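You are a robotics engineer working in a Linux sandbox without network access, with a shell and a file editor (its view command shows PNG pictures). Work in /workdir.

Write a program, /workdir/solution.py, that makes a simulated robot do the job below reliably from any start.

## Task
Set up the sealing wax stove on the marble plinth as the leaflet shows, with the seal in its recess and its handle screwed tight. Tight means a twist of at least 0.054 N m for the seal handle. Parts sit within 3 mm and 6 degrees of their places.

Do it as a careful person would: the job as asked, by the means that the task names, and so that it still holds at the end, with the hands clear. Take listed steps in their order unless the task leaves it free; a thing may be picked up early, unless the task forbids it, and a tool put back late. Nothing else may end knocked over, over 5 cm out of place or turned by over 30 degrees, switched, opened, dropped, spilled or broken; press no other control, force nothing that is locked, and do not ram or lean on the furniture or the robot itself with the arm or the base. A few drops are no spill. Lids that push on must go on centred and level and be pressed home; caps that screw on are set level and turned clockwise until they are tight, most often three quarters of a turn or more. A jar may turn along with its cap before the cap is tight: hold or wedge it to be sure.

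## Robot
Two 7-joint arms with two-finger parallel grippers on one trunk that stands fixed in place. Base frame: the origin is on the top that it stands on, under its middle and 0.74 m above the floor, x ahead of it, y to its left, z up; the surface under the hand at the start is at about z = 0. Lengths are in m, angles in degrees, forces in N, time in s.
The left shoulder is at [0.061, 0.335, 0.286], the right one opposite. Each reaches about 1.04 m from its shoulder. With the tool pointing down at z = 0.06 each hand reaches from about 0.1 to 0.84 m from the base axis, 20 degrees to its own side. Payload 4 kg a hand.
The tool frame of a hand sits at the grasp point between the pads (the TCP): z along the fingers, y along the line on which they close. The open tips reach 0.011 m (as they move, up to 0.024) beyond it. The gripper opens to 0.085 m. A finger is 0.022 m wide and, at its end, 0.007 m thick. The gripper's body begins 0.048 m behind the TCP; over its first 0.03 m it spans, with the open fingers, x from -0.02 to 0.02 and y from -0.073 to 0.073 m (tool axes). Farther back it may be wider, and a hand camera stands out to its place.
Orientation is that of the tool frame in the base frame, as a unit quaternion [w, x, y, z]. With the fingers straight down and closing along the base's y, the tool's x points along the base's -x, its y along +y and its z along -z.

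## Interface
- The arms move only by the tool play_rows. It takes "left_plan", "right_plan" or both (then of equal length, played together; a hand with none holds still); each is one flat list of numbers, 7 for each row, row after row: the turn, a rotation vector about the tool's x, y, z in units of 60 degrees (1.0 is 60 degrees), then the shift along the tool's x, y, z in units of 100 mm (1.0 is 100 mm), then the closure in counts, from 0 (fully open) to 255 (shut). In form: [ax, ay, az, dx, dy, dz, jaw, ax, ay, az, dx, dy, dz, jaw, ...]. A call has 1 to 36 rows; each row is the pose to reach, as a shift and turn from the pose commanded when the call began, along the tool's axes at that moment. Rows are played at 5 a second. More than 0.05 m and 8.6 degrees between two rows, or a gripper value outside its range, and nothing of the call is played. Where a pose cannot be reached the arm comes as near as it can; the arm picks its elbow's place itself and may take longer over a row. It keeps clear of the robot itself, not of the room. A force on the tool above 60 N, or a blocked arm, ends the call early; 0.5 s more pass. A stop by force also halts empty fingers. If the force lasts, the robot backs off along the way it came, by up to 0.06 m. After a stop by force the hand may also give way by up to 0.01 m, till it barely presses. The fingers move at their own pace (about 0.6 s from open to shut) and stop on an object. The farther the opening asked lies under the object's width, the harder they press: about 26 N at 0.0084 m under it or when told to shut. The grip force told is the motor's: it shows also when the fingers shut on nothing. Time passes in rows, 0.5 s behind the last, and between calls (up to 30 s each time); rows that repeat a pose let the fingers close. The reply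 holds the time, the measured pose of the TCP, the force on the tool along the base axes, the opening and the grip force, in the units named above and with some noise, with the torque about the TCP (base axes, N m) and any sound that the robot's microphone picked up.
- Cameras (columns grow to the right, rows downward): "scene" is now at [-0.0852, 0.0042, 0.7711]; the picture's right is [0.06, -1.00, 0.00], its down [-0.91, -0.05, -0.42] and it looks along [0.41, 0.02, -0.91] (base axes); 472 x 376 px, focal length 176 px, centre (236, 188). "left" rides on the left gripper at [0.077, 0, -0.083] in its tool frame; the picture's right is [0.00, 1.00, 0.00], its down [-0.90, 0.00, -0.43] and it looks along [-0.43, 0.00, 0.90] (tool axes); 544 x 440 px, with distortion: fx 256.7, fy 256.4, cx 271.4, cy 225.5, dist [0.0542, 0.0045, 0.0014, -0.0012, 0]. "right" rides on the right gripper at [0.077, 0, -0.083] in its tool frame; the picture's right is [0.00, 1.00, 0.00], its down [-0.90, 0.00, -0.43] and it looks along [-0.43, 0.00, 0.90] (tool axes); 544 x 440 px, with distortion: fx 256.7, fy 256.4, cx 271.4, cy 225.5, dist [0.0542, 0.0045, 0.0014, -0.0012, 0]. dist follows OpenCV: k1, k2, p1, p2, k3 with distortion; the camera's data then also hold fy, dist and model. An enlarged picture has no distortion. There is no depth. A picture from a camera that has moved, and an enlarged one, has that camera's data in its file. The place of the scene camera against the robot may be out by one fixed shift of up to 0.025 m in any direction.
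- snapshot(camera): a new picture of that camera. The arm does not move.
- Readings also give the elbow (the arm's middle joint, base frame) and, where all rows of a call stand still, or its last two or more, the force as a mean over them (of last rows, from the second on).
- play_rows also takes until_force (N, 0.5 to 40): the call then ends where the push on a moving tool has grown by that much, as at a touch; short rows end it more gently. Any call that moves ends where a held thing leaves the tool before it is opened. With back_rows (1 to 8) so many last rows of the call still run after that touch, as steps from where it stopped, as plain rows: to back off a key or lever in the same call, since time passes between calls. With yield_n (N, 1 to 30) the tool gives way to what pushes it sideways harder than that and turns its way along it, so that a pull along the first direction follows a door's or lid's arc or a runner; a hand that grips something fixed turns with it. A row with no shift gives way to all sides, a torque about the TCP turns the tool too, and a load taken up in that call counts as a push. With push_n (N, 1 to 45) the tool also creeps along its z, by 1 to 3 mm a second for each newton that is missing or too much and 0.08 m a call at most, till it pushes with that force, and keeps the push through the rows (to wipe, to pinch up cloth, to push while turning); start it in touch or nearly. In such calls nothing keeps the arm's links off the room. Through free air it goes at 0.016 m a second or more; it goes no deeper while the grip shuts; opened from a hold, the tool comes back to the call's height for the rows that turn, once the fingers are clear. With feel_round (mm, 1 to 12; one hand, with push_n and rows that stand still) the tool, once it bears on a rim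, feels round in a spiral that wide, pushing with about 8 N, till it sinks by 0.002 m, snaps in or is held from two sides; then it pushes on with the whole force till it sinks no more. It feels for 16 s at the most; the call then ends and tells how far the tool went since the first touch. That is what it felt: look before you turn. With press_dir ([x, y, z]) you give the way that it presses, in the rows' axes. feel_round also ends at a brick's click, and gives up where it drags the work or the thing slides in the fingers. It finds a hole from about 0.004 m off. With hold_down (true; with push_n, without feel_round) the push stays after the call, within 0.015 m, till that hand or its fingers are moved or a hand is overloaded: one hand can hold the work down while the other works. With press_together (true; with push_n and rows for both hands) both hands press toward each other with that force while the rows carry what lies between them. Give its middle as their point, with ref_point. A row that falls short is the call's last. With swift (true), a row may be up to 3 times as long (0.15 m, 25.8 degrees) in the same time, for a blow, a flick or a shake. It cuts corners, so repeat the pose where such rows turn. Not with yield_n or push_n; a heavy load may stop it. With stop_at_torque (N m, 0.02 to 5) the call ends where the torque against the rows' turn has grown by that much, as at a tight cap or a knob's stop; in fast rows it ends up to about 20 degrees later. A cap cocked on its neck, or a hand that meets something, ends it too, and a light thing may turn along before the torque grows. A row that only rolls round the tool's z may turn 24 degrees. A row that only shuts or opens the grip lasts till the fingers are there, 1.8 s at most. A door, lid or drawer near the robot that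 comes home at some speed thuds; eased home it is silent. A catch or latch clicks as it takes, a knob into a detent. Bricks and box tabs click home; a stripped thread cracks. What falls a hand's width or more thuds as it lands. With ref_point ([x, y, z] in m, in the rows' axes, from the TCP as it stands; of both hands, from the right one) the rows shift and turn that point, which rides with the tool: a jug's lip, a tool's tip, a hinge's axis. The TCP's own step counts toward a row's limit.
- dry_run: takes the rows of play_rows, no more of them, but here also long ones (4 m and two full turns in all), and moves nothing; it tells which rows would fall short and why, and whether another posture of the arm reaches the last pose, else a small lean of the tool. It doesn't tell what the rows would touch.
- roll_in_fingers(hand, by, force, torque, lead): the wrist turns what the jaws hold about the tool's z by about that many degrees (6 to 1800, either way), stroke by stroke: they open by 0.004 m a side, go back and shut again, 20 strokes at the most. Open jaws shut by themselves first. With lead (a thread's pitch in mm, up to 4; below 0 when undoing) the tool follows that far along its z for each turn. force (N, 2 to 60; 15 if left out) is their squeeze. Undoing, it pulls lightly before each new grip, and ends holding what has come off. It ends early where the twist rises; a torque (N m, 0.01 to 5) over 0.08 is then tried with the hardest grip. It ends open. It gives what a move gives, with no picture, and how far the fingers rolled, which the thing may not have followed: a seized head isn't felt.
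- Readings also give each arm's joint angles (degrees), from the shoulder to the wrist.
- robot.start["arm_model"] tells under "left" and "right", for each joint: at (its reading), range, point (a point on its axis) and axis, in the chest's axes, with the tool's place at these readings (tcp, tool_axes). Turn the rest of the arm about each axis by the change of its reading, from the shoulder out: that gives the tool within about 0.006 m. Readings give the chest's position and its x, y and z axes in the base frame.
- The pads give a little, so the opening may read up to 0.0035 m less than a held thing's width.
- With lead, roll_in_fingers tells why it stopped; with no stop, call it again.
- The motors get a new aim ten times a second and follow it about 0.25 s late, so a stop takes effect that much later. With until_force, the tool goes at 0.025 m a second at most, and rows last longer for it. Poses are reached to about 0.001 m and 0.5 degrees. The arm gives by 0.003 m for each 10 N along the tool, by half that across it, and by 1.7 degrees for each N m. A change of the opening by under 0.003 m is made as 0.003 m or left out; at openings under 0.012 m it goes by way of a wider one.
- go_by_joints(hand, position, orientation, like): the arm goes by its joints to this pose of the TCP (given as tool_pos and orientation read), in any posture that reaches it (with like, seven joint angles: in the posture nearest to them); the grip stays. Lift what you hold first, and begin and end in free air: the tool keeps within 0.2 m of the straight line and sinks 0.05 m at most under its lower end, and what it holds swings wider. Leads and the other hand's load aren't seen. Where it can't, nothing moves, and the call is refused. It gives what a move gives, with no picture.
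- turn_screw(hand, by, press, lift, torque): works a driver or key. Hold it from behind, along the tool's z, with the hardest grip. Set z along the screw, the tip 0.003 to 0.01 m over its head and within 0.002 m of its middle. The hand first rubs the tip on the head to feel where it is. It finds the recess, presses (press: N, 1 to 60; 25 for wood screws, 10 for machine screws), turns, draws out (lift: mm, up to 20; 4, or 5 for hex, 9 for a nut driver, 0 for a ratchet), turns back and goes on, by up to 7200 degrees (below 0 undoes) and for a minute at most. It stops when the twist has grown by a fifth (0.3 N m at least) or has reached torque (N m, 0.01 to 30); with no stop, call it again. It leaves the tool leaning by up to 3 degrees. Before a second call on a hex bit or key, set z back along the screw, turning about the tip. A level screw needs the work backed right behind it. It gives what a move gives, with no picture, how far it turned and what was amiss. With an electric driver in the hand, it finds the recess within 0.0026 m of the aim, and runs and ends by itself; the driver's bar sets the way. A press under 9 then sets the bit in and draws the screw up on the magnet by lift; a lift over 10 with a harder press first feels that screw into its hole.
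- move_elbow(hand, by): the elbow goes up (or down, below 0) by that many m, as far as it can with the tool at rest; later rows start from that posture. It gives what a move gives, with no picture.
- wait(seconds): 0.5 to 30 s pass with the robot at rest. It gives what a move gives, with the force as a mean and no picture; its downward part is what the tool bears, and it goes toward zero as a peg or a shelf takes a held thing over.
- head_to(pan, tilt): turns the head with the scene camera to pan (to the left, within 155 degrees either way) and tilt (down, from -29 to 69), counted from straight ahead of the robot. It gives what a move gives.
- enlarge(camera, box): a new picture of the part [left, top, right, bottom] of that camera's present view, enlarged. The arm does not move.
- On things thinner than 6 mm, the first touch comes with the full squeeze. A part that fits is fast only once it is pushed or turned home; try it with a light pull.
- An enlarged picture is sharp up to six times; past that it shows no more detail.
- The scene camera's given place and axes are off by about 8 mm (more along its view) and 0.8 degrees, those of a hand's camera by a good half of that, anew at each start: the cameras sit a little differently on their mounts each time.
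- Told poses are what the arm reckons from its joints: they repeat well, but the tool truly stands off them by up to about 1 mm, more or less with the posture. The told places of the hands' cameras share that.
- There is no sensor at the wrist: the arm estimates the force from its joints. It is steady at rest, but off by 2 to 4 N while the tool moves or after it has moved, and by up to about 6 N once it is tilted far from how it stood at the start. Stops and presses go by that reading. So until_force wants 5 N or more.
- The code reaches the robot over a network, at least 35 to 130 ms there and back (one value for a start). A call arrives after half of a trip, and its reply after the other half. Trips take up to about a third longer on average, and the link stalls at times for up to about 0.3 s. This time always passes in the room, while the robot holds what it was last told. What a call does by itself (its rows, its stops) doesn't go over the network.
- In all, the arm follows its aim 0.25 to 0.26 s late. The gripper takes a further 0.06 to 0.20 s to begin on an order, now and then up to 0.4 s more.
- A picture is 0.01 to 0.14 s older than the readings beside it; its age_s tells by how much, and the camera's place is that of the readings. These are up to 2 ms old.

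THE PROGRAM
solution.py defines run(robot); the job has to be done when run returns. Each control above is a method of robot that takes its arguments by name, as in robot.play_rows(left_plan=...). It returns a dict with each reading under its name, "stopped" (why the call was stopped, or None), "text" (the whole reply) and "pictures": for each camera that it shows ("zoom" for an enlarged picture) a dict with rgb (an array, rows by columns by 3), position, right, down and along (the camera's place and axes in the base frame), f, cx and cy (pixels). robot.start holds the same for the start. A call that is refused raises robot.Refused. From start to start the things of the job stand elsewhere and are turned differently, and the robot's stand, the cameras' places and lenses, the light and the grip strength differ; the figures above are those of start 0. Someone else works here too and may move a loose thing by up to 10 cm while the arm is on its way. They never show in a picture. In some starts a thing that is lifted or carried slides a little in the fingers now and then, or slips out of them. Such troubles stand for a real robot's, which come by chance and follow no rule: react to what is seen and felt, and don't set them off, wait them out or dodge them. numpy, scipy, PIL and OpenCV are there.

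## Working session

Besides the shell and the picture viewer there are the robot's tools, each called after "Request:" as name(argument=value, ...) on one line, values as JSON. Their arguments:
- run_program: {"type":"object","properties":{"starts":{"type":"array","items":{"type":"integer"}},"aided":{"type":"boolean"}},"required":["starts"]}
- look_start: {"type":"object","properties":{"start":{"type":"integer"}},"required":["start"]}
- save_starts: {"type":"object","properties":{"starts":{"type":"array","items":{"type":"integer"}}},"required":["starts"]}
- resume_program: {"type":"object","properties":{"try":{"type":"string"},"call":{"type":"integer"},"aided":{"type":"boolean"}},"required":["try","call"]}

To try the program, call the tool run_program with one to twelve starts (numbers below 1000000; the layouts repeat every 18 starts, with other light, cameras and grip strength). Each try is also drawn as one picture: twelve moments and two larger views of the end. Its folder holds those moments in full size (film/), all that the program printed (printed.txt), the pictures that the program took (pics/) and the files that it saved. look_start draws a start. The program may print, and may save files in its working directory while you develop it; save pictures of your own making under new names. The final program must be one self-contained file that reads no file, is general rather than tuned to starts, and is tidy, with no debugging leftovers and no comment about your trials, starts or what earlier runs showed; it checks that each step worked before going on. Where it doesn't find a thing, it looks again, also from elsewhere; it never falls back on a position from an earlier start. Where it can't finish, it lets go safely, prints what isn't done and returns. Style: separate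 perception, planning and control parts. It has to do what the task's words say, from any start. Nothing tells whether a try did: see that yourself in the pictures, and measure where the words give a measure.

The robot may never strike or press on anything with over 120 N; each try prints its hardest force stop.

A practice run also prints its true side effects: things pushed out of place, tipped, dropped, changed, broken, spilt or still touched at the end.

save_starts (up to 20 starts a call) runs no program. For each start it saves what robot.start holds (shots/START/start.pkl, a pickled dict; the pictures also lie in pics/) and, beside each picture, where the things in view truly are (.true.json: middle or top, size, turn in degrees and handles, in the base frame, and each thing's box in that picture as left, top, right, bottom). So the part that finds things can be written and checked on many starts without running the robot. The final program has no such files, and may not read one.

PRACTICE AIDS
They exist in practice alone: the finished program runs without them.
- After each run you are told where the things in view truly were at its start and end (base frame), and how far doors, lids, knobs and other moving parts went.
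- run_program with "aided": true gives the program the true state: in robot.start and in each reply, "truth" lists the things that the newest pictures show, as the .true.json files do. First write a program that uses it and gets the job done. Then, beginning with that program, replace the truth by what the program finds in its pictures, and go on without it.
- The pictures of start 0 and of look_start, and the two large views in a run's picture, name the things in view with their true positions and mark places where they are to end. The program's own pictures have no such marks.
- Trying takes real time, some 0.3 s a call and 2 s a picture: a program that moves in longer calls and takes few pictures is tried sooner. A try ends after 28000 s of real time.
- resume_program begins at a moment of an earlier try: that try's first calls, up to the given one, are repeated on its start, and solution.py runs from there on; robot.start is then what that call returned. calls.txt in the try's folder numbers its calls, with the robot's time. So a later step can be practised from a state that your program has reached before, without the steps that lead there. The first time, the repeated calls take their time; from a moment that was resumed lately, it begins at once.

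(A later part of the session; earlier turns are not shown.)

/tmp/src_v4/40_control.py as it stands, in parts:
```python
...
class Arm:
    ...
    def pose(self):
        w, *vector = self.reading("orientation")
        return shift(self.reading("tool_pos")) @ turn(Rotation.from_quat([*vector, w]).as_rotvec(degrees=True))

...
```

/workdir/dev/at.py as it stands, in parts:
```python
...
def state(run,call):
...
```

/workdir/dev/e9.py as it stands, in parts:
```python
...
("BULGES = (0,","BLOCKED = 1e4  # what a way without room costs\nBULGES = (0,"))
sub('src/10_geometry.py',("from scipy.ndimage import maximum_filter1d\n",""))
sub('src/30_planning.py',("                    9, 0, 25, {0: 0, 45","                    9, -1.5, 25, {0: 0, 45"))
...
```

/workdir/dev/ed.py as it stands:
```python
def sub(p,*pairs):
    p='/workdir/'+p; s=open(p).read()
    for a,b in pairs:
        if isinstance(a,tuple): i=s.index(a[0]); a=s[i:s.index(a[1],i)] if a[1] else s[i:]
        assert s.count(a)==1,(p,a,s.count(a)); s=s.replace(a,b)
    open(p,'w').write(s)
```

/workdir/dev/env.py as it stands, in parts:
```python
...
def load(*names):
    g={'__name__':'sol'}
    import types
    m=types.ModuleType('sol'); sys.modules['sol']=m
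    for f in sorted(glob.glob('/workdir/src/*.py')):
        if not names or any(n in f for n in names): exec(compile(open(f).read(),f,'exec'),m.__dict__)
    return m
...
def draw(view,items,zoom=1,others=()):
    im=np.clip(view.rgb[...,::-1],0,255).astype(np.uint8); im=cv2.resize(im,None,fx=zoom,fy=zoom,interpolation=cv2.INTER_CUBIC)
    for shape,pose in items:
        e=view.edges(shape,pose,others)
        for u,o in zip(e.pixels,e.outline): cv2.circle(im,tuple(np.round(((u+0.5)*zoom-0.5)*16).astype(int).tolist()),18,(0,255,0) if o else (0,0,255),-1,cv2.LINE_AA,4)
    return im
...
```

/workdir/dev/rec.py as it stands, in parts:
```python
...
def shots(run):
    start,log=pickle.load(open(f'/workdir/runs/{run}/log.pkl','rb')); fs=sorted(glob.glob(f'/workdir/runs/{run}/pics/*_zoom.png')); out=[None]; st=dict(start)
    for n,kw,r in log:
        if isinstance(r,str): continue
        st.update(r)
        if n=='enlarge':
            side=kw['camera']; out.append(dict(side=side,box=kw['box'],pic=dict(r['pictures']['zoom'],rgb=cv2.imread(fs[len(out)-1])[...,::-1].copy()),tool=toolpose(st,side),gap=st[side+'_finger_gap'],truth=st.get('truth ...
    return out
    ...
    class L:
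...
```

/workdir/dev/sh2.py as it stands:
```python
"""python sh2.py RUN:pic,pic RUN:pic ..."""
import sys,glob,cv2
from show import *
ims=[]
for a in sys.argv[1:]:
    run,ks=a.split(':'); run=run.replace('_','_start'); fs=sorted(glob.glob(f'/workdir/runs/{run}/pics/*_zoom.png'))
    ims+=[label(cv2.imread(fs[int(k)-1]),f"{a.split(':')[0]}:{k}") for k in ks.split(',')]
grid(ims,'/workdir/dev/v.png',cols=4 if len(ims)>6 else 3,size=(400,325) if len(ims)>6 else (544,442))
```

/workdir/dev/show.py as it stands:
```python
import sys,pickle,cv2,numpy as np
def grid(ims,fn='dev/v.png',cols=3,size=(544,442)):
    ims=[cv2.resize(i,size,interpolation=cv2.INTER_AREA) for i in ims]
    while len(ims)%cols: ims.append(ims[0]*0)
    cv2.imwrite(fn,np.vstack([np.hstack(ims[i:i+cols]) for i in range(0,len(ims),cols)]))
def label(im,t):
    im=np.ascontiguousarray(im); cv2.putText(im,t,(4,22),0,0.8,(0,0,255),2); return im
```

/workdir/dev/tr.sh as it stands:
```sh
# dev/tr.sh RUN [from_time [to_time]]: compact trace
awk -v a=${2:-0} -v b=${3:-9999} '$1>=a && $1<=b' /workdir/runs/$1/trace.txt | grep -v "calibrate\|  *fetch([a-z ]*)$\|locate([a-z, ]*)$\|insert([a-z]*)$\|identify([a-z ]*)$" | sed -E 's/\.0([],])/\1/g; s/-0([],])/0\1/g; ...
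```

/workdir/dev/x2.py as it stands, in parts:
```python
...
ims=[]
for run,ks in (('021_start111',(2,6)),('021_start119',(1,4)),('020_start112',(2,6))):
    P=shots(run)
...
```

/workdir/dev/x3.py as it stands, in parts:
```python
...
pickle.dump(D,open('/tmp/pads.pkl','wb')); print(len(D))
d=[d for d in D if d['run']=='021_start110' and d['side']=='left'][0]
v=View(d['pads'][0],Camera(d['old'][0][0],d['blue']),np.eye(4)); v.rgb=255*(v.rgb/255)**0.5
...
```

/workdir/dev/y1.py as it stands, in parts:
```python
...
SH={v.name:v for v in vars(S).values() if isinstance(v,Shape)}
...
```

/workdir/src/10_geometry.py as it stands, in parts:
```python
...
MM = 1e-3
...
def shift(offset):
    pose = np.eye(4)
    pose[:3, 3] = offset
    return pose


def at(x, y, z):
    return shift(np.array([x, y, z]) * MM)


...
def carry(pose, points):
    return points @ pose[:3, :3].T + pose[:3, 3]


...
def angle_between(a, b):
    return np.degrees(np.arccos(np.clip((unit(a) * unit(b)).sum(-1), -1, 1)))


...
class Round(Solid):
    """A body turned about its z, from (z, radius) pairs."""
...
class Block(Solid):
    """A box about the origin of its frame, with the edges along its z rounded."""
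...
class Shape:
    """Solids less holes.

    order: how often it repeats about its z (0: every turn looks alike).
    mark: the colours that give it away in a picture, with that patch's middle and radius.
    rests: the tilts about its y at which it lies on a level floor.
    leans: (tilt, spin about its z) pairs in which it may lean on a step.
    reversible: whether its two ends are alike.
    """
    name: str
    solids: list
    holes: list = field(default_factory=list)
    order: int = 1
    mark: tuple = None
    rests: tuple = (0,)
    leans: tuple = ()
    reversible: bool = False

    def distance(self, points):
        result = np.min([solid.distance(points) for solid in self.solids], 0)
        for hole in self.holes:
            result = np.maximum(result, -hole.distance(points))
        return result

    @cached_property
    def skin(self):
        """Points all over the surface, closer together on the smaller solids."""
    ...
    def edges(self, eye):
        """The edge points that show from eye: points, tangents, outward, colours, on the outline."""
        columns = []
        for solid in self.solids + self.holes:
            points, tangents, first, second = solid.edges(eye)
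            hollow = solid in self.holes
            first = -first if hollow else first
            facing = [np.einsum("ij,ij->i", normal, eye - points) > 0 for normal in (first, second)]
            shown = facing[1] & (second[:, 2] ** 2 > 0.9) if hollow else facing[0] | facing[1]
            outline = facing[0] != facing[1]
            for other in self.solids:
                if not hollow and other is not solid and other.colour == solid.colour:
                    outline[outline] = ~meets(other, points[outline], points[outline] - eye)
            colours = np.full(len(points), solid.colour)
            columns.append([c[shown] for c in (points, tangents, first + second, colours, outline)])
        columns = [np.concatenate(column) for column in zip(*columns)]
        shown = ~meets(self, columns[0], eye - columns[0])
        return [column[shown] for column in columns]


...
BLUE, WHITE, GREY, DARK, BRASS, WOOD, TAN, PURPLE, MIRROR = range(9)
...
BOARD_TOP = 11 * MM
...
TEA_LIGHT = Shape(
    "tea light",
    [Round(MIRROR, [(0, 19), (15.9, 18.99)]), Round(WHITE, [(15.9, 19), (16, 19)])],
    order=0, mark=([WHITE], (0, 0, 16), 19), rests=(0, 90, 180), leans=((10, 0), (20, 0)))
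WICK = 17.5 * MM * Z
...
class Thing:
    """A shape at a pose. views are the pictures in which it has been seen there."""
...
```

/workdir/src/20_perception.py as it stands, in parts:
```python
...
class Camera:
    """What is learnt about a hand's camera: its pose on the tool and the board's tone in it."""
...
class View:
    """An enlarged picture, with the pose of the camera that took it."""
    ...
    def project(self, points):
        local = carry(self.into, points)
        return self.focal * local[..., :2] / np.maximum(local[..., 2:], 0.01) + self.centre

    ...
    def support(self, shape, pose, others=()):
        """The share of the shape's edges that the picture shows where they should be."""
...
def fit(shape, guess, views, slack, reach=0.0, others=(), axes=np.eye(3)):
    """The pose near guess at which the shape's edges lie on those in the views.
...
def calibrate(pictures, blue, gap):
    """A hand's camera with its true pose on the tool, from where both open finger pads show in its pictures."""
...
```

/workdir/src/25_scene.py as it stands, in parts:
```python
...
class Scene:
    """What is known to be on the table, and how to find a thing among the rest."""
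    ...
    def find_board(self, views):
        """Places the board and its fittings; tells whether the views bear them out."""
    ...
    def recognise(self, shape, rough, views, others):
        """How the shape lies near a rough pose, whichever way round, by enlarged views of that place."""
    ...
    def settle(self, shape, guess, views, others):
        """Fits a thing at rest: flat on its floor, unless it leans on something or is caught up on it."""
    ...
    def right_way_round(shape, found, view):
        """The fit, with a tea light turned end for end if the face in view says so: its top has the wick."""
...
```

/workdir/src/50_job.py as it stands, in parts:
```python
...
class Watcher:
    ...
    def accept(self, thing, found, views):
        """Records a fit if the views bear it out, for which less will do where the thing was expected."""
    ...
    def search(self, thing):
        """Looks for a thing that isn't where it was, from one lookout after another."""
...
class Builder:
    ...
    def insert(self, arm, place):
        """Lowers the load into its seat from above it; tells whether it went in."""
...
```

```bash
cd /workdir && for r in 020_start117 020_start124 021_start111; do echo $r; W=150 bash dev/tr.sh $r 0 62 | grep "tea light"; done; cd dev; python sh2.py 020_117:9 020_124:9 021_111:10
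```

```text
020_start117
 18.7 c13 p9 accept(tea light) ok s[0.63] [145.2,79.1,12.2]
 18.7 c16 p12 install(tea light)
020_start124
 20.8 c14 p9 accept(tea light) ok s[0.61] [198.6,37.5,12.9]
 20.8 c17 p12 install(tea light)
021_start111
 21.0 c14 p10 accept(tea light) ok s[0.65] [442.2,-26.4,19.1]
 21.0 c17 p13 install(tea light)
```

View /workdir/dev/v.png

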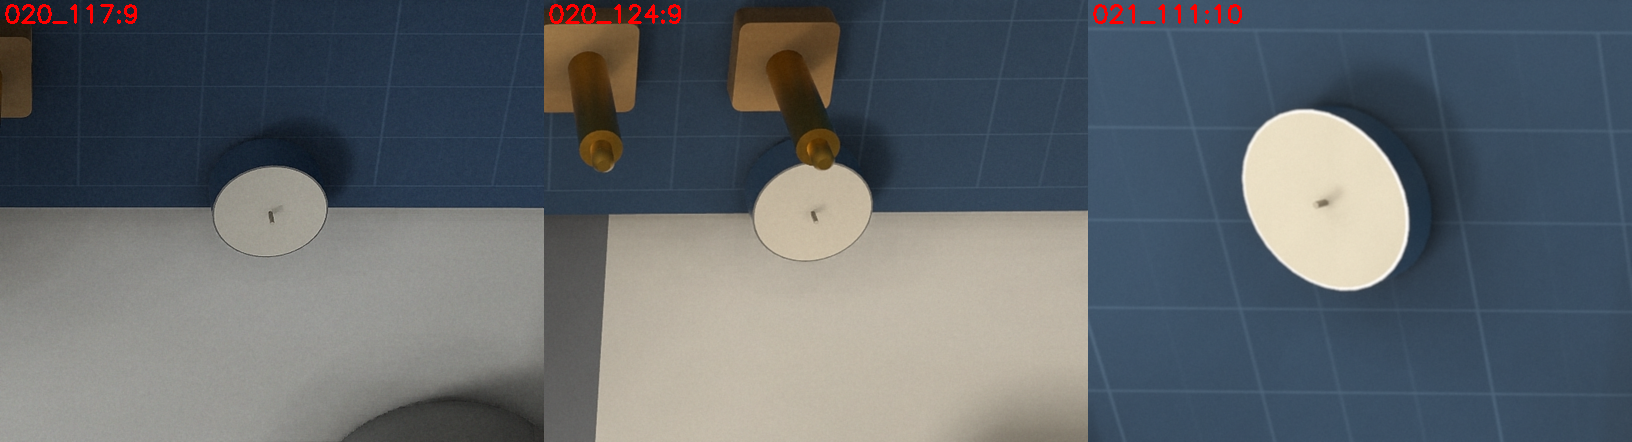

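```bash
cd /workdir && W=150 bash dev/tr.sh 020_start124 60 100 | head -12; W=150 bash dev/tr.sh 020_start117 55 100 | head -5; cd dev; cat > x1.py <<'E'
from at import *
ims=[]
for run,call,pics in (('020_start124',17,(9,13)),('020_start117',16,(9,13))):
  sc,T,arms,V,P=state(run,call)
  th=[t for t in T if t.shape is TEA_LIGHT][0]; others=[t for t in sc.things if t is not th]
  for pic in pics:
    v=V[pic]; f=sc.recognise(th.shape,th.pose,[v],others); g=sc.settle(th.shape,th.pose,[v],others)
    flat=fit(th.shape,shift([*carry(f.pose,WICK)[:2],BOARD_TOP]),[v],(20,20,.4,.3,.3,10),10*MM,others)
    for n,x in (('rec',f),('settle',g),('flat',flat)): print(run,pic,n,carry(x.pose,th.shape.middle)/MM, np.round(x.support,2), angle_between(x.pose[:3,2],Z).round())
    ims.append(draw(v,[(th.shape,f.pose)],2))
grid(ims,'v.png',2)
E
python x1.py
```

```text
 62.9 c18 p12 travel(left) ok [300,580,220] lean0 j[-45,11,2,111,-1,58,-13]
 66.7 c20 p12 travel(right) ok [224,49,103] lean20 j[57,40,-1,94,-12,64,-28]
 67.7 c22 p13 accept(tea light) ok s[0.54] d[3.4,2.3,6.9] r[-5.1,10.6,-0.9]
 78.1 c23 p13 creep() ok left[-0.2,0.4,-0.2]
 79.9 c25 p14 sight_load(right) s[0.07,0.24] d[-1.6,0.1,0.1] r[0,0,0.1] L[1.4,1.7,-6.5] r[3.7,-9.7,1.3] gap37.9
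 80.8 c26 p14 set_down(right)
 93.0 c32 p14 travel(right) ok [253,-50,52] lean47 j[-15,68,-57,114,14,41,103]
 94.0 c34 p15 sight_load(right) s[0.07,0.45] d[-1.4,1.4,16.8] r[-2.9,-3.8,0] L[-1.4,1.4,16.8] r[-2.9,-3.8,0] gap37.9
 98.5 c36 p15 creep() NO left[0.2,-0.1,20.3]
 60.2 c17 p12 travel(left) ok [300,580,220] lean0 j[-45,11,1,111,0,58,-13]
 64.1 c19 p12 travel(right) ok [187,89,96] lean30 j[58,46,-1,87,-22,71,-34]
 65.0 c21 p13 accept(tea light) ok s[0.55] d[15.5,2.7,6.8] r[93.9,-15.4,110.3]
 69.9 c22 p13 travel(right) ok [175,90,112] lean10 j[69,35,-1,97,-8,55,-36]
 70.9 c24 p14 accept(tea light) ok s[0.6] d[0.3,-0.1,-0.3] r[0.1,-0.2,0.2]
020_start124 9 rec [203.12  39.7   20.51] [0.56] 72.0
020_start124 9 settle [203.12  39.7   20.51] [0.56] 72.0
020_start124 9 flat [211.2   43.28  18.97] [0.48] 0.0
020_start124 13 rec [201.98  39.82  19.89] [0.54] 82.0
020_start124 13 settle [202.07  39.81  19.99] [0.53] 82.0
020_start124 13 flat [211.2   43.8   18.55] [0.51] 0.0
replay ended: end
020_start117 9 rec [151.07  80.68  20.24] [0.58] 79.0
020_start117 9 settle [151.07  80.68  20.24] [0.58] 79.0
020_start117 9 flat [161.11  82.91  18.96] [0.57] 0.0
020_start117 13 rec [160.62  81.84  19.  ] [0.55] 0.0
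020_start117 13 settle [146.11  78.76  20.31] [0.41] 101.0
020_start117 13 flat [160.6   81.81  19.  ] [0.54] 0.0
```

View /workdir/dev/v.png

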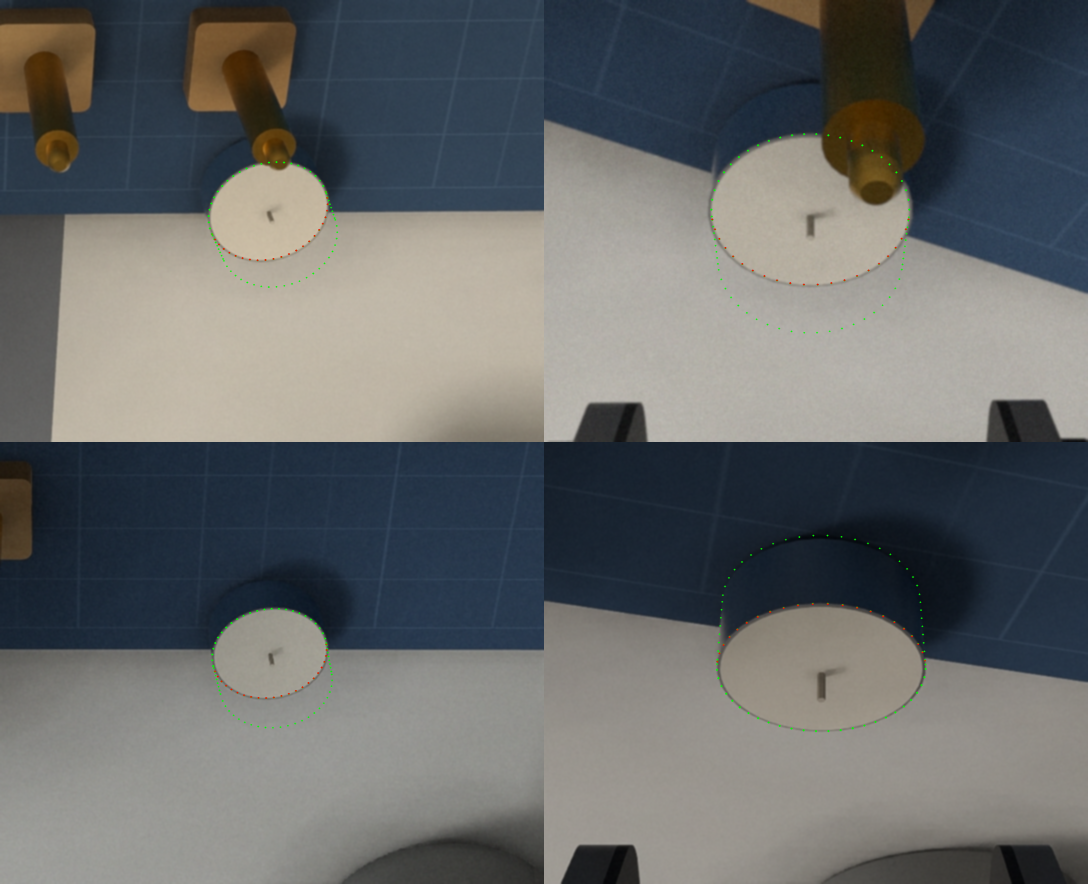

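```bash
cd /workdir && cp -r src /tmp/src_v5pre && python - <<'E'
import sys; sys.path.insert(0,'dev')
from ed import sub
sub('src/10_geometry.py',("""    reversible: whether its two ends are alike.
""","""    reversible: whether its two ends are alike.
    details: solids that show in pictures but are in nothing's way.
"""),("    reversible: bool = False\n","    reversible: bool = False\n    details: list = field(default_factory=list)\n"),
("for solid in self.solids + self.holes:","for solid in self.solids + self.holes + self.details:"),
("""Round(WHITE, [(15.9, 19), (16, 19)])],
    order=0, mark=([WHITE], (0, 0, 16), 19), rests=(0, 90, 180), leans=((10, 0), (20, 0)))""",
"""Round(WHITE, [(15.9, 18), (16, 19)])],
    order=0, mark=([WHITE], (0, 0, 16), 19), rests=(0, 90, 180), leans=((10, 0), (20, 0)),
    details=[Round(GREY, [(16, 0.75), (22, 0.75)])])"""))
E
cd dev; cat > z1.py <<'E'
"""tea light: survey and locate pictures of recorded runs"""
from y1 import *
import re,dataclasses
for run in sys.argv[1:]:
    P=shots(run); cams={d['side']:calibrate(d['pads'],d['blue'],d['gap']) for d in D if d['run']==run}; V=lambda k:View(P[k]['pic'],cams[P[k]['side']],P[k]['tool'],P[k]['gap'])
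    sc=Scene(); sc.find_board([V(3),V(5)]); L=pickle.load(open(f'/tmp/loads_{run}.pkl','rb')); others=[Thing(SH[n],q) for n,q in L[0]['others']]; sc.things=others
    tr=[l for l in open(f'../runs/{run}/trace.txt').read().split('sight_load')[0].splitlines() if 'accept(tea light) ok' in l]; out=[]
    for l in tr[:2]:
        k=int(re.search(r' p(\d+)',l).group(1)); v=V(k)
        if m:=re.search(r'\] (\[.*?\])',l): mid=np.array(eval(m.group(1)))*MM
        else: mid=mid+np.array(eval(re.search(r' d(\[.*?\])',l).group(1)))*MM
        seen=[]; st=sc.settle; sc.settle=lambda *a:(seen.append(st(*a)),seen[-1])[1]
        f=sc.recognise(TEA_LIGHT,shift(mid-8*MM*Z),[v],others); del sc.settle
        f=sc.right_way_round(TEA_LIGHT,f,v); wrong=[x.support[0] for x in seen if abs(x.pose[2,2])<0.95]
        out.append(f"p{k} tilt{angle_between(f.pose[:3,2],Z):.0f} z{carry(f.pose,TEA_LIGHT.middle)[2]/MM:.0f} s{f.support[0]:.2f} (old {re.search(r's.([0-9.]+)',l).group(1)}) wrong{max(wrong,default=0):.2f}")
    print(run[-3:],*out,sep=' | ')
E
(time bash par.sh z1.py $(cd ../runs; ls -d 02[01]*)) 2>&1 | sort
```

```text
108 | p9 tilt0 z19 s0.75 (old 0.83) wrong0.34 | p17 tilt0 z19 s0.78 (old 0.86) wrong0.30
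109 | p17 tilt1 z19 s0.63 (old 0.7) wrong0.53 | p21 tilt0 z19 s0.61 (old 0.67) wrong0.33
110 | p10 tilt0 z19 s0.62 (old 0.64) wrong0.46 | p19 tilt0 z19 s0.55 (old 0.6) wrong0.27
111 | p10 tilt0 z19 s0.77 (old 0.65) wrong0.24 | p14 tilt0 z19 s0.79 (old 0.86) wrong0.29
112 | p9 tilt0 z19 s0.79 (old 0.86) wrong0.27 | p15 tilt0 z19 s0.77 (old 0.85) wrong0.28
113 | p9 tilt0 z19 s0.76 (old 0.84) wrong0.36 | p13 tilt0 z19 s0.79 (old 0.86) wrong0.25
114 | p9 tilt0 z19 s0.78 (old 0.85) wrong0.23 | p14 tilt0 z19 s0.79 (old 0.86) wrong0.30
115 | p9 tilt1 z20 s0.59 (old 0.67) wrong0.46 | p13 tilt0 z19 s0.63 (old 0.68) wrong0.30
116 | p9 tilt0 z19 s0.76 (old 0.84) wrong0.20 | p13 tilt0 z19 s0.75 (old 0.84) wrong0.31
117 | p9 tilt0 z8 s0.59 (old 0.63) wrong0.40 | p13 tilt0 z19 s0.54 (old 0.55) wrong0.32
118 | p9 tilt0 z19 s0.77 (old 0.86) wrong0.15 | p13 tilt0 z19 s0.77 (old 0.85) wrong0.24
119 | p9 tilt0 z19 s0.77 (old 0.85) wrong0.26 | p13 tilt0 z19 s0.77 (old 0.85) wrong0.28
120 | p15 tilt0 z19 s0.77 (old 0.85) wrong0.18 | p20 tilt0 z19 s0.77 (old 0.85) wrong0.30
121 | p15 tilt0 z19 s0.77 (old 0.85) wrong0.28 | p19 tilt0 z19 s0.79 (old 0.86) wrong0.25
122 | p9 tilt0 z19 s0.60 (old 0.68) wrong0.48 | p17 tilt0 z19 s0.62 (old 0.68) wrong0.30
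123 | p9 tilt0 z19 s0.73 (old 0.82) wrong0.28 | p19 tilt0 z20 s0.77 (old 0.85) wrong0.26
124 | p9 tilt0 z8 s0.59 (old 0.61) wrong0.45 | p13 tilt0 z19 s0.51 (old 0.54) wrong0.43
125 | p9 tilt0 z19 s0.77 (old 0.85) wrong0.29 | p13 tilt0 z19 s0.79 (old 0.86) wrong0.28
real	0m50.504s
sys	0m0.969s
user	1m33.898s
```

```bash
cd /workdir/dev; cat > z2.py <<'E'
from y1 import *
import re,dataclasses
VAR={'none':[],'r.75':[Round(GREY,[(16,.75),(22,.75)])],'r.6':[Round(GREY,[(16,.6),(22,.6)])],'r.75 h21':[Round(GREY,[(16,.75),(21,.75)])],'r.6 h21':[Round(GREY,[(16,.6),(21,.6)])],'block':[Block(GREY,(1.2,1.2,5),at(0,0,18.5))],'block6':[Block(GREY,(1.2,1.2,6),at(0,0,19))]}
R=[];ims=[]
for run in ['021_start108','021_start110','020_start117','020_start124','021_start122','021_start119']:
    P=shots(run); cams={d['side']:Camera(d['old'][0][0],d['blue']) for d in D if d['run']==run}; V=lambda k:View(P[k]['pic'],cams[P[k]['side']],P[k]['tool'],P[k]['gap'])
    sc=Scene(); sc.find_board([V(3),V(5)]); L=pickle.load(open(f'/tmp/loads_{run}.pkl','rb')); others=[Thing(SH[n],q) for n,q in L[0]['others']]; sc.things=others
    tr=[l for l in open(f'../runs/{run}/trace.txt').read().split('sight_load')[0].splitlines() if 'accept(tea light) ok' in l]
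    for l in tr[:2]:
        k=int(re.search(r' p(\d+)',l).group(1)); v=V(k)
        if m:=re.search(r'\] (\[.*?\])',l): mid=np.array(eval(m.group(1)))*MM
        else: mid=mid+np.array(eval(re.search(r' d(\[.*?\])',l).group(1)))*MM
        f=sc.recognise(TEA_LIGHT,shift(mid-8*MM*Z),[v],others)
        R.append([v.support(dataclasses.replace(TEA_LIGHT,details=d),f.pose,others) for d in VAR.values()])
        im=draw(v,[(TEA_LIGHT,f.pose)],4); c=(v.project(carry(f.pose,WICK))*4).astype(int); ims.append(im[max(0,c[1]-120):c[1]+120,max(0,c[0]-120):c[0]+120])
print(dict(zip(VAR,np.mean(R,0).round(3)))); grid(ims,'v.png',6,(240,240))
E
python z2.py
```

```text
{'none': np.float64(0.675), 'r.75': np.float64(0.641), 'r.6': np.float64(0.647), 'r.75 h21': np.float64(0.65), 'r.6 h21': np.float64(0.655), 'block': np.float64(0.666), 'block6': np.float64(0.662)}
```

View /workdir/dev/v.png

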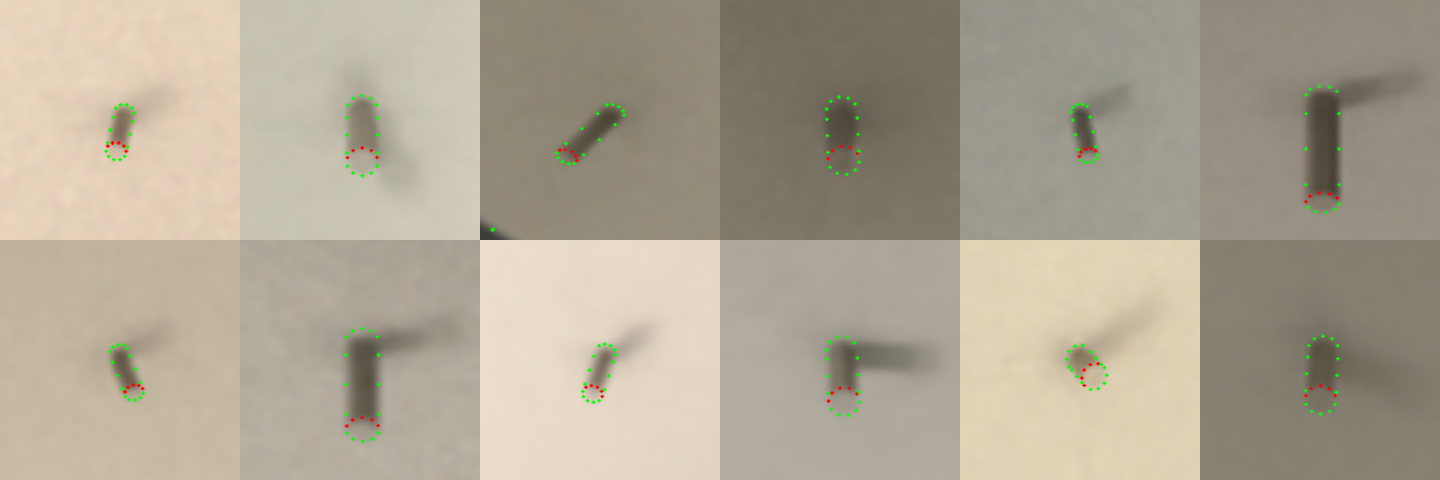

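```bash
cd /workdir; ls; wc -l src/*.py; grep -n "details\|wick" src/*.py
```

```text
dev
pics
runs
shots
solution.py
src
start0
  416 src/10_geometry.py
  284 src/20_perception.py
  221 src/25_scene.py
  477 src/30_planning.py
  207 src/40_control.py
  370 src/50_job.py
 1975 total
src/10_geometry.py:218:    details: solids that show in pictures but are in nothing's way.
src/10_geometry.py:228:    details: list = field(default_factory=list)
src/10_geometry.py:279:        for solid in self.solids + self.holes + self.details:
src/10_geometry.py:331:    details=[Round(GREY, [(16, 0.75), (22, 0.75)])])
src/25_scene.py:203:        """The fit, with a tea light turned end for end if the face in view says so: its top has the wick."""
src/25_scene.py:208:        has_wick = view.speck(carry(top_in_view, WICK)) > 0.1
src/25_scene.py:209:        return found._replace(pose=top_in_view if has_wick else top_in_view @ shape.end_for_end)
src/25_scene.py:217:            return False  # without a wick, that is the empty ring
```

```bash
cd /workdir; cat src/10_geometry.py
```

```text
"""Sets up the sealing wax stove as its leaflet shows.

The file has five parts: shapes, perception, planning, control and the job itself.
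Lengths are in metres (shape tables in millimetres), angles in degrees, poses 4 x 4 matrices.
"""
from collections import namedtuple
from contextlib import suppress
from dataclasses import dataclass, field
from functools import cached_property, lru_cache
from itertools import islice, product

import cv2
import numpy as np
from scipy.spatial import ConvexHull
from scipy.spatial.transform import Rotation

MM = 1e-3
X, Y, Z = np.eye(3)


# ======================================================================================
# Shapes: poses, solids, and the things of the job
# ======================================================================================

def shift(offset):
    pose = np.eye(4)
    pose[:3, 3] = offset
    return pose


def at(x, y, z):
    return shift(np.array([x, y, z]) * MM)


def turn(axis, degrees=1.0):
    """The pose that turns about axis by degrees times the length of axis."""
    pose = np.eye(4)
    pose[:3, :3] = cv2.Rodrigues(np.radians(np.asarray(axis, float) * degrees))[0]
    return pose


def turn_about(point, axis, degrees=1.0):
    return shift(point) @ turn(axis, degrees) @ shift(-np.asarray(point))


def inverse(pose):
    result = np.eye(4)
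    result[:3, :3] = pose[:3, :3].T
    result[:3, 3] = -pose[:3, 3] @ pose[:3, :3]
    return result


def carry(pose, points):
    return points @ pose[:3, :3].T + pose[:3, 3]


def length(vectors):
    return np.sqrt(np.square(vectors).sum(-1))


def unit(vectors):
    return vectors / (length(vectors)[..., None] + 1e-12)


def angle_between(a, b):
    return np.degrees(np.arccos(np.clip((unit(a) * unit(b)).sum(-1), -1, 1)))


def rotation_vector(pose):
    return Rotation.from_matrix(pose[..., :3, :3]).as_rotvec(degrees=True)


def heading(vector):
    return np.degrees(np.arctan2(vector[..., 1], vector[..., 0]))


def wrap(degrees, period=360.0):
    return (degrees + period / 2) % period - period / 2


def aligning(a, b):
    """The axis and angle of the least turn that brings direction a onto direction b."""
    axis = np.cross(a, b)
    if length(axis) < 1e-9:
        axis = np.cross(a, X if abs(a[0]) < 0.9 else Y)
    return unit(axis), angle_between(a, b)


def spread(low, high, spacing):
    """The middles of equal cells, about spacing long, between low and high."""
    count = max(1, round((high - low) / spacing))
    return low + (np.arange(count) + 0.5) * (high - low) / count


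def span(low, high, spacing):
    """Equal steps, spacing long at most, from low to high."""
    return np.linspace(low, high, int(np.ceil((high - low) / spacing)) + 1)


class Solid:
    """A simple body within a shape. An edge point has a tangent and the normals of two faces."""

    def __init__(self, colour, frame):
        self.colour, self.frame, self.into = colour, frame, inverse(frame)

    def distance(self, points):
        return self.own_distance(carry(self.into, points))

    def edges(self, eye):
        points, *directions = self.own_edges(carry(self.into, eye))
        return [carry(self.frame, points)] + [d @ self.frame[:3, :3].T for d in directions]

    def surface(self, spacing):
        points = self.own_surface(spacing)
        return carry(self.frame, points)


def outside(a, b):
    """The distance from a corner's two faces, given the signed distance from each."""
    return np.where((a > 0) & (b > 0), np.hypot(a, b), np.maximum(a, b))


class Round(Solid):
    """A body turned about its z, from (z, radius) pairs."""

    def __init__(self, colour, profile, frame=np.eye(4)):
        super().__init__(colour, frame)
        self.z, self.r = np.array(profile, float).T * MM

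    def own_distance(self, p):
        radial = np.hypot(p[..., 0], p[..., 1]) - np.interp(p[..., 2], self.z, self.r)
        return outside(radial, np.maximum(self.z[0] - p[..., 2], p[..., 2] - self.z[-1]))

    def side(self, z, phi):
        """Points of the turned side, with the slope's direction and the normal at them."""
        k = np.clip(np.searchsorted(self.z, z) - 1, 0, len(self.z) - 2)
        slope = (np.diff(self.r) / np.diff(self.z))[k][:, None]
        out = np.stack([np.cos(phi), np.sin(phi), 0 * phi], 1)
        points = out * np.interp(z, self.z, self.r)[:, None] + np.outer(z, Z)
        return points, unit(out * slope + Z), unit(out - slope * Z)

    def ring(self, k):
        """The edge points round the profile's kth corner, and whether that is one of the two rims."""
        count = int(np.clip(self.r[k] / MM * 3, 10, 48))
        phi = spread(0, 2 * np.pi, 2 * np.pi / count)
        (points, _, below), (_, _, above) = (self.side(np.full(count, self.z[k] + d), phi) for d in (-1e-7, 1e-7))
        rim = np.full(count, k in (0, len(self.z) - 1))
        if rim[0]:
            above = np.tile(Z if k else -Z, (count, 1))
        return points, unit(np.cross(Z, below)), below, above, rim

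    @cached_property
    def rings(self):
        return [np.concatenate(column) for column in zip(*map(self.ring, range(len(self.z))))]

    def own_edges(self, eye):
        *rings, rim = self.rings
        facing = [((eye - rings[0]) * normals).sum(1) > 0 for normals in rings[2:]]
        rings = [column[rim | (facing[0] != facing[1])] for column in rings]
        z = spread(self.z[0], self.z[-1], 2 * MM)
        radius = np.interp(z, self.z, self.r)
        slope = (np.interp(z + 1e-6, self.z, self.r) - radius) / 1e-6
        cosine = (radius + slope * (eye[2] - z)) / (np.hypot(eye[0], eye[1]) + 1e-9)
        z, half = z[abs(cosine) < 0.9], np.arccos(cosine[abs(cosine) < 0.9])
        points, tangents, normals = self.side(np.r_[z, z], np.arctan2(eye[1], eye[0]) + np.r_[half, -half])
        lean = 0.01 * unit(eye - points)
        limbs = (points, tangents, normals + lean, normals - lean)
        return [np.vstack(pair) for pair in zip(rings, limbs)]

    def own_surface(self, spacing):
        rings = [(z, np.interp(z, self.z, self.r)) for z in np.union1d(self.z, span(*self.z[[0, -1]], spacing))]
        rings += [(self.z[end], r) for end in (0, -1) for r in spread(0, self.r[end], spacing)]
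        return np.array([(r * np.cos(phi), r * np.sin(phi), z) for z, r in rings
                         for phi in spread(0, 2 * np.pi, min(spacing / r, np.pi / 4))])


class Block(Solid):
    """A box about the origin of its frame, with the edges along its z rounded."""

    def __init__(self, colour, size, frame, rounding=0.0):
        super().__init__(colour, frame)
        self.half, self.rounding = np.array(size, float) * MM / 2, rounding * MM

    def own_distance(self, p):
        x, y = (abs(p[..., k]) - self.half[k] + self.rounding for k in (0, 1))
        return outside(outside(x, y) - self.rounding, abs(p[..., 2]) - self.half[2])

    @cached_property
    def creases(self):
        rows = []
        for along, a, b in ((X, Y, Z), (Y, X, Z), (Z, X, Y))[:2 if self.rounding else 3]:
            reach = self.half @ along - self.rounding
            for sa, sb, t in product((-1, 1), (-1, 1), spread(-reach, reach, max(2 * MM, reach / 12))):
                rows.append(((sa * a + sb * b) * self.half + t * along, along, sa * a, sb * b))
        return list(np.array(rows).transpose(1, 0, 2))

    def own_edges(self, eye):
        return self.creases

    def own_surface(self, spacing):
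        points = np.array(list(product(*(span(-half, half, spacing) for half in self.half))))
        points = points[(abs(points) > self.half - 1e-6).any(1)]
        core = np.clip(points[:, :2], self.rounding - self.half[:2], self.half[:2] - self.rounding)
        beyond = points[:, :2] - core
        points[:, :2] = core + unit(beyond) * np.minimum(length(beyond), self.rounding)[:, None]
        return points


@dataclass(eq=False)
class Shape:
    """Solids less holes.

    order: how often it repeats about its z (0: every turn looks alike).
    mark: the colours that give it away in a picture, with that patch's middle and radius.
    rests: the tilts about its y at which it lies on a level floor.
    leans: (tilt, spin about its z) pairs in which it may lean on a step.
    reversible: whether its two ends are alike.
    details: solids that show in pictures but are in nothing's way.
    """
    name: str
    solids: list
    holes: list = field(default_factory=list)
    order: int = 1
    mark: tuple = None
    rests: tuple = (0,)
    leans: tuple = ()
    reversible: bool = False
    details: list = field(default_factory=list)

    def distance(self, points):
        result = np.min([solid.distance(points) for solid in self.solids], 0)
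        for hole in self.holes:
            result = np.maximum(result, -hole.distance(points))
        return result

    @cached_property
    def skin(self):
        """Points all over the surface, closer together on the smaller solids."""
        sizes = [length(np.ptp(solid.surface(1.0), axis=0)) for solid in self.solids]
        return np.vstack([solid.surface(max(4 * MM, size / 12)) for solid, size in zip(self.solids, sizes)])

    @cached_property
    def corners(self):
        """The corners of the box round it."""
        return np.array(list(product(*zip(self.skin.min(0), self.skin.max(0)))))

    @cached_property
    def middle(self):
        return self.corners.mean(0)

    @cached_property
    def radius(self):
        return length(self.skin - self.middle).max()

    @cached_property
    def girth(self):
        return 2 * length(self.skin[:, :2]).max()

    @cached_property
    def end_for_end(self):
        return turn_about(self.middle, X, 180)

    def misfit(self, a, b):
        """How far two poses of the shape lie apart, and by what angle, taking those that look alike as one."""
        change = inverse(a) @ b
        tilt = angle_between(change[:3, 2], Z)
        spin = abs(wrap(heading(change[:3, 0]), 360 / self.order)) if self.order else 0
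        return length(carry(change, self.middle) - self.middle), max(spin, min(tilt, 180 - tilt * self.reversible))

    def nearest_rest(self, up):
        """Of the shape's own directions that point up when it rests, the nearest to up."""
        spins = range(0, 360, 360 // self.order) if self.order else [heading(up)]
        ups = [carry(turn(Z, spin) @ turn(Y, tilt), Z) for tilt, spin in product(self.rests, spins)]
        return max(ups, key=lambda rest: rest @ up)

    def edges(self, eye):
        """The edge points that show from eye: points, tangents, outward, colours, on the outline."""
        columns = []
        for solid in self.solids + self.holes + self.details:
            points, tangents, first, second = solid.edges(eye)
            hollow = solid in self.holes
            first = -first if hollow else first
            facing = [np.einsum("ij,ij->i", normal, eye - points) > 0 for normal in (first, second)]
            shown = facing[1] & (second[:, 2] ** 2 > 0.9) if hollow else facing[0] | facing[1]
            outline = facing[0] != facing[1]
            for other in self.solids:
                if not hollow and other is not solid and other.colour == solid.colour:
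                    outline[outline] = ~meets(other, points[outline], points[outline] - eye)
            colours = np.full(len(points), solid.colour)
            columns.append([c[shown] for c in (points, tangents, first + second, colours, outline)])
        columns = [np.concatenate(column) for column in zip(*columns)]
        shown = ~meets(self, columns[0], eye - columns[0])
        return [column[shown] for column in columns]


def meets(body, points, directions):
    """Which of the rays from the points run into the body."""
    return body.distance(points[:, None] + unit(directions)[:, None] * RAY_STEPS[:, None]).min(1) < -0.1 * MM


RAY_STEPS = np.r_[0.5, 1, 2, 3.5, np.arange(5, 30, 3), np.arange(32, 115, 6)] * MM
BLUE, WHITE, GREY, DARK, BRASS, WOOD, TAN, PURPLE, MIRROR = range(9)

# The plinth's own frame: x runs from the ring to the recess, z = 0 is its underside.
RING_X, RECESS_X, PLINTH_TOP = -35, 52, 24
CORNERS = [(-21, -21), (-21, 21), (21, 21), (21, -21)]
BOARD_TOP = 11 * MM

BOARD = Shape("board", [Block(BLUE, (280, 800, 11), at(0, 0, 5.5))])
HOLDER = Shape("pillar holder", [Block(TAN, (30, 30, 12), at(0, 0, 6), 3)], [Round(TAN, [(2, 3.4), (12, 3.4)])])
STAND = Shape("plate stand", [Block(TAN, (36, 36, 12), at(0, 0, 6), 3)])
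REST = Shape("spoon rest", [Block(TAN, (60, 60, 12), at(0, 0, 6), 3)], [Round(TAN, [(0, 14.4), (12, 14.4)])])
PEG = Shape("peg", [Round(TAN, [(0, 3.5), (13, 3.5)])])
# What is built onto the board, in the board's own frame.
FITTINGS = [(HOLDER, at(x, y, 11)) for x, y in product((-80, -10), (240, 300))]
FITTINGS += [(STAND, at(20, 160, 11)), (REST, at(30, -260, 11)), (PEG, at(-76, -248, 11))]

PLINTH = Shape(
    "plinth",
    [Block(GREY, (169.98, 99.98, 23.9), at(0, 0, 11.95), 8), Block(WHITE, (170, 100, 0.1), at(0, 0, 23.95), 8),
     Round(BRASS, [(24, 21.8), (29, 21.8)], at(RING_X, 0, 0)),
     Block(PURPLE, (24.9, 24.9, 0.1), at(RECESS_X, 0, 17.95))],
    [Round(BRASS, [(24, 19.6), (29, 19.6)], at(RING_X, 0, 0)),
     Block(WHITE, (24.9, 24.9, 6), at(RECESS_X, 0, 21))]
    + [Round(WHITE, [(14, 3.4), (24, 3.4)], at(RING_X + x, y, 0)) for x, y in CORNERS],
    mark=([WHITE], (0, 0, 24), 55))
TEA_LIGHT = Shape(
    "tea light",
    [Round(MIRROR, [(0, 19), (15.9, 18.99)]), Round(WHITE, [(15.9, 18), (16, 19)])],
    order=0, mark=([WHITE], (0, 0, 16), 19), rests=(0, 90, 180), leans=((10, 0), (20, 0)),
    details=[Round(GREY, [(16, 0.75), (22, 0.75)])])
WICK = 17.5 * MM * Z
PILLAR = Shape(
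    "pillar",
    [Round(BRASS, [(0, 2), (1.5, 3), (9, 3)]), Round(BRASS, [(9, 6), (57, 6)]),
     Round(BRASS, [(57, 3), (64.5, 3), (66, 2)])],
    order=0, mark=([BRASS], (0, 0, 33), 9), rests=(0, 90, 180), leans=((75, 0), (60, 0)), reversible=True)
PLATE = Shape(
    "plate", [Block(DARK, (58, 58, 8), at(0, 0, 4), 4)],
    [Round(DARK, [(0, 14.4), (8, 14.4)])] + [Round(DARK, [(0, 3.74), (8, 3.74)], at(x, y, 0)) for x, y in CORNERS],
    order=4, mark=([DARK], (0, 0, 8), 30), leans=((15, 0),))
SPOON = Shape(
    "spoon",
    [Round(BRASS, [(-9.1, 7.9), (-5.2, 12.2), (0, 13.6)]), Round(BRASS, [(0, 18), (2.1, 18)]),
     Round(BRASS, [(0, 1.9), (22.8, 1.9)], at(-16, 0, 2.3) @ turn(Y, -74.7)),
     Round(WOOD, [(37.7, 4.5), (50, 6.2), (82.8, 6.2), (88, 4)], at(0, 0, 8.7) @ turn(Y, -90))],
    mark=([PURPLE, BRASS], (0, 0, 3), 12), rests=(9, 191), leans=((0, 0), (17, 0), (40, 0), (-20, 0)))
HEAD = Shape(
    "seal head",
    [Block(BRASS, (24, 24, 14), at(0, 0, 7)), Round(BRASS, [(14, 8.3), (17, 8.3)]),
     Round(BRASS, [(17, 4.15), (25.8, 4.15), (27, 3)])],
    order=4, mark=([BRASS], (0, 0, 9), 13), rests=(0, 90, 125, 180), leans=((20, 45), (35, 0), (65, 0)))
HANDLE = Shape(
    "seal handle",
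    [Round(BRASS, [(0, 9.3), (13.9, 9.3)]),
     Round(WOOD, [(13.9, 8.5), (24, 6.2), (32, 8.7), (40, 11.2), (48, 14.1), (56, 14.45), (62, 14.45),
                  (66, 14.1), (70, 11.2), (75, 3.9)])],
    order=0, mark=([WOOD], (0, 0, 52), 15), rests=(0, 84), leans=((74, 0), (96, 0)))

# The leaflet's steps: each part with its seat in the plinth's frame.
STEPS = [(TEA_LIGHT, at(RING_X, 0, 24))] + [(PILLAR, at(RING_X + x, y, 15)) for x, y in CORNERS]
STEPS += [(PLATE, at(RING_X, 0, 72)), (SPOON, at(RING_X, 0, 80)),
          (HEAD, at(RECESS_X, 0, 18)), (HANDLE, at(RECESS_X, 0, 41))]
SCREWED_HOME = at(RECESS_X, 0, 36)


def tip_reach(gap):
    """How far the finger tips stand beyond the tool's point; they swing forward as they close."""
    return (11 + np.sqrt(57 ** 2 - (gap / MM / 2 - 5) ** 2) - np.sqrt(57 ** 2 - 37.5 ** 2)) * MM


def fingers(gap):
    half, tip = gap / MM / 2, tip_reach(gap) / MM
    return [solid for side in (-1, 1) for solid in (
        Block(DARK, (22, 39, 7.5), at(0, side * (half + 3.75), tip - 19.5) @ turn(X, 90), 4),
        Block(DARK, (18, 9, 34), at(0, side * (half + 10), tip - 24)),
        Block(DARK, (36, 33 + 0.12 * half, 20), at(0, side * (0.94 * half + 16.5), tip - 51)))]


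def pad(gap, side):
    """The end of a finger in detail: a dark skin on a lighter back, and the rounded corner next to the camera."""
    half, tip = gap / MM / 2, tip_reach(gap) / MM
    layers = [Block(DARK, (22, 37.5, thickness), at(0, side * (half + middle), tip - 18.75) @ turn(X, 90), 4)
              for middle, thickness in ((0.55, 1.1), (3.65, 5.1))]
    corner = Round(DARK, [(-2.8, 4), (2.8, 4)], at(7, side * (half + 3.1), tip - 4) @ turn(X, 90))
    return Shape("pad", layers + [corner])


PALM = [Block(DARK, (38, 146, 58), at(0, 0, -77)), Round(DARK, [(-190, 42), (-106, 38)]),
        Round(DARK, [(-330, 48), (-190, 46)]), Block(DARK, (26, 34, 38), at(-44, 0, -104)),
        Block(DARK, (66, 40, 44), at(68, 0, -104)), Block(DARK, (50, 90, 32), at(56, 0, -158))]


@lru_cache(maxsize=None)
def hand(gap_mm):
    """The hand with its camera and wrist in the tool frame, for an opening in whole millimetres."""
    return Shape("hand", fingers(gap_mm * MM) + PALM)


@dataclass(eq=False)
class Thing:
    """A shape at a pose. views are the pictures in which it has been seen there."""
    shape: Shape
    pose: np.ndarray
    views: list = field(default_factory=list)

    @property
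    def middle(self):
        return carry(self.pose, self.shape.middle)

    @property
    def bottom(self):
        return carry(self.pose, self.shape.skin)[:, 2].min()

    def distance(self, points):
        return self.shape.distance(carry(inverse(self.pose), points))
```

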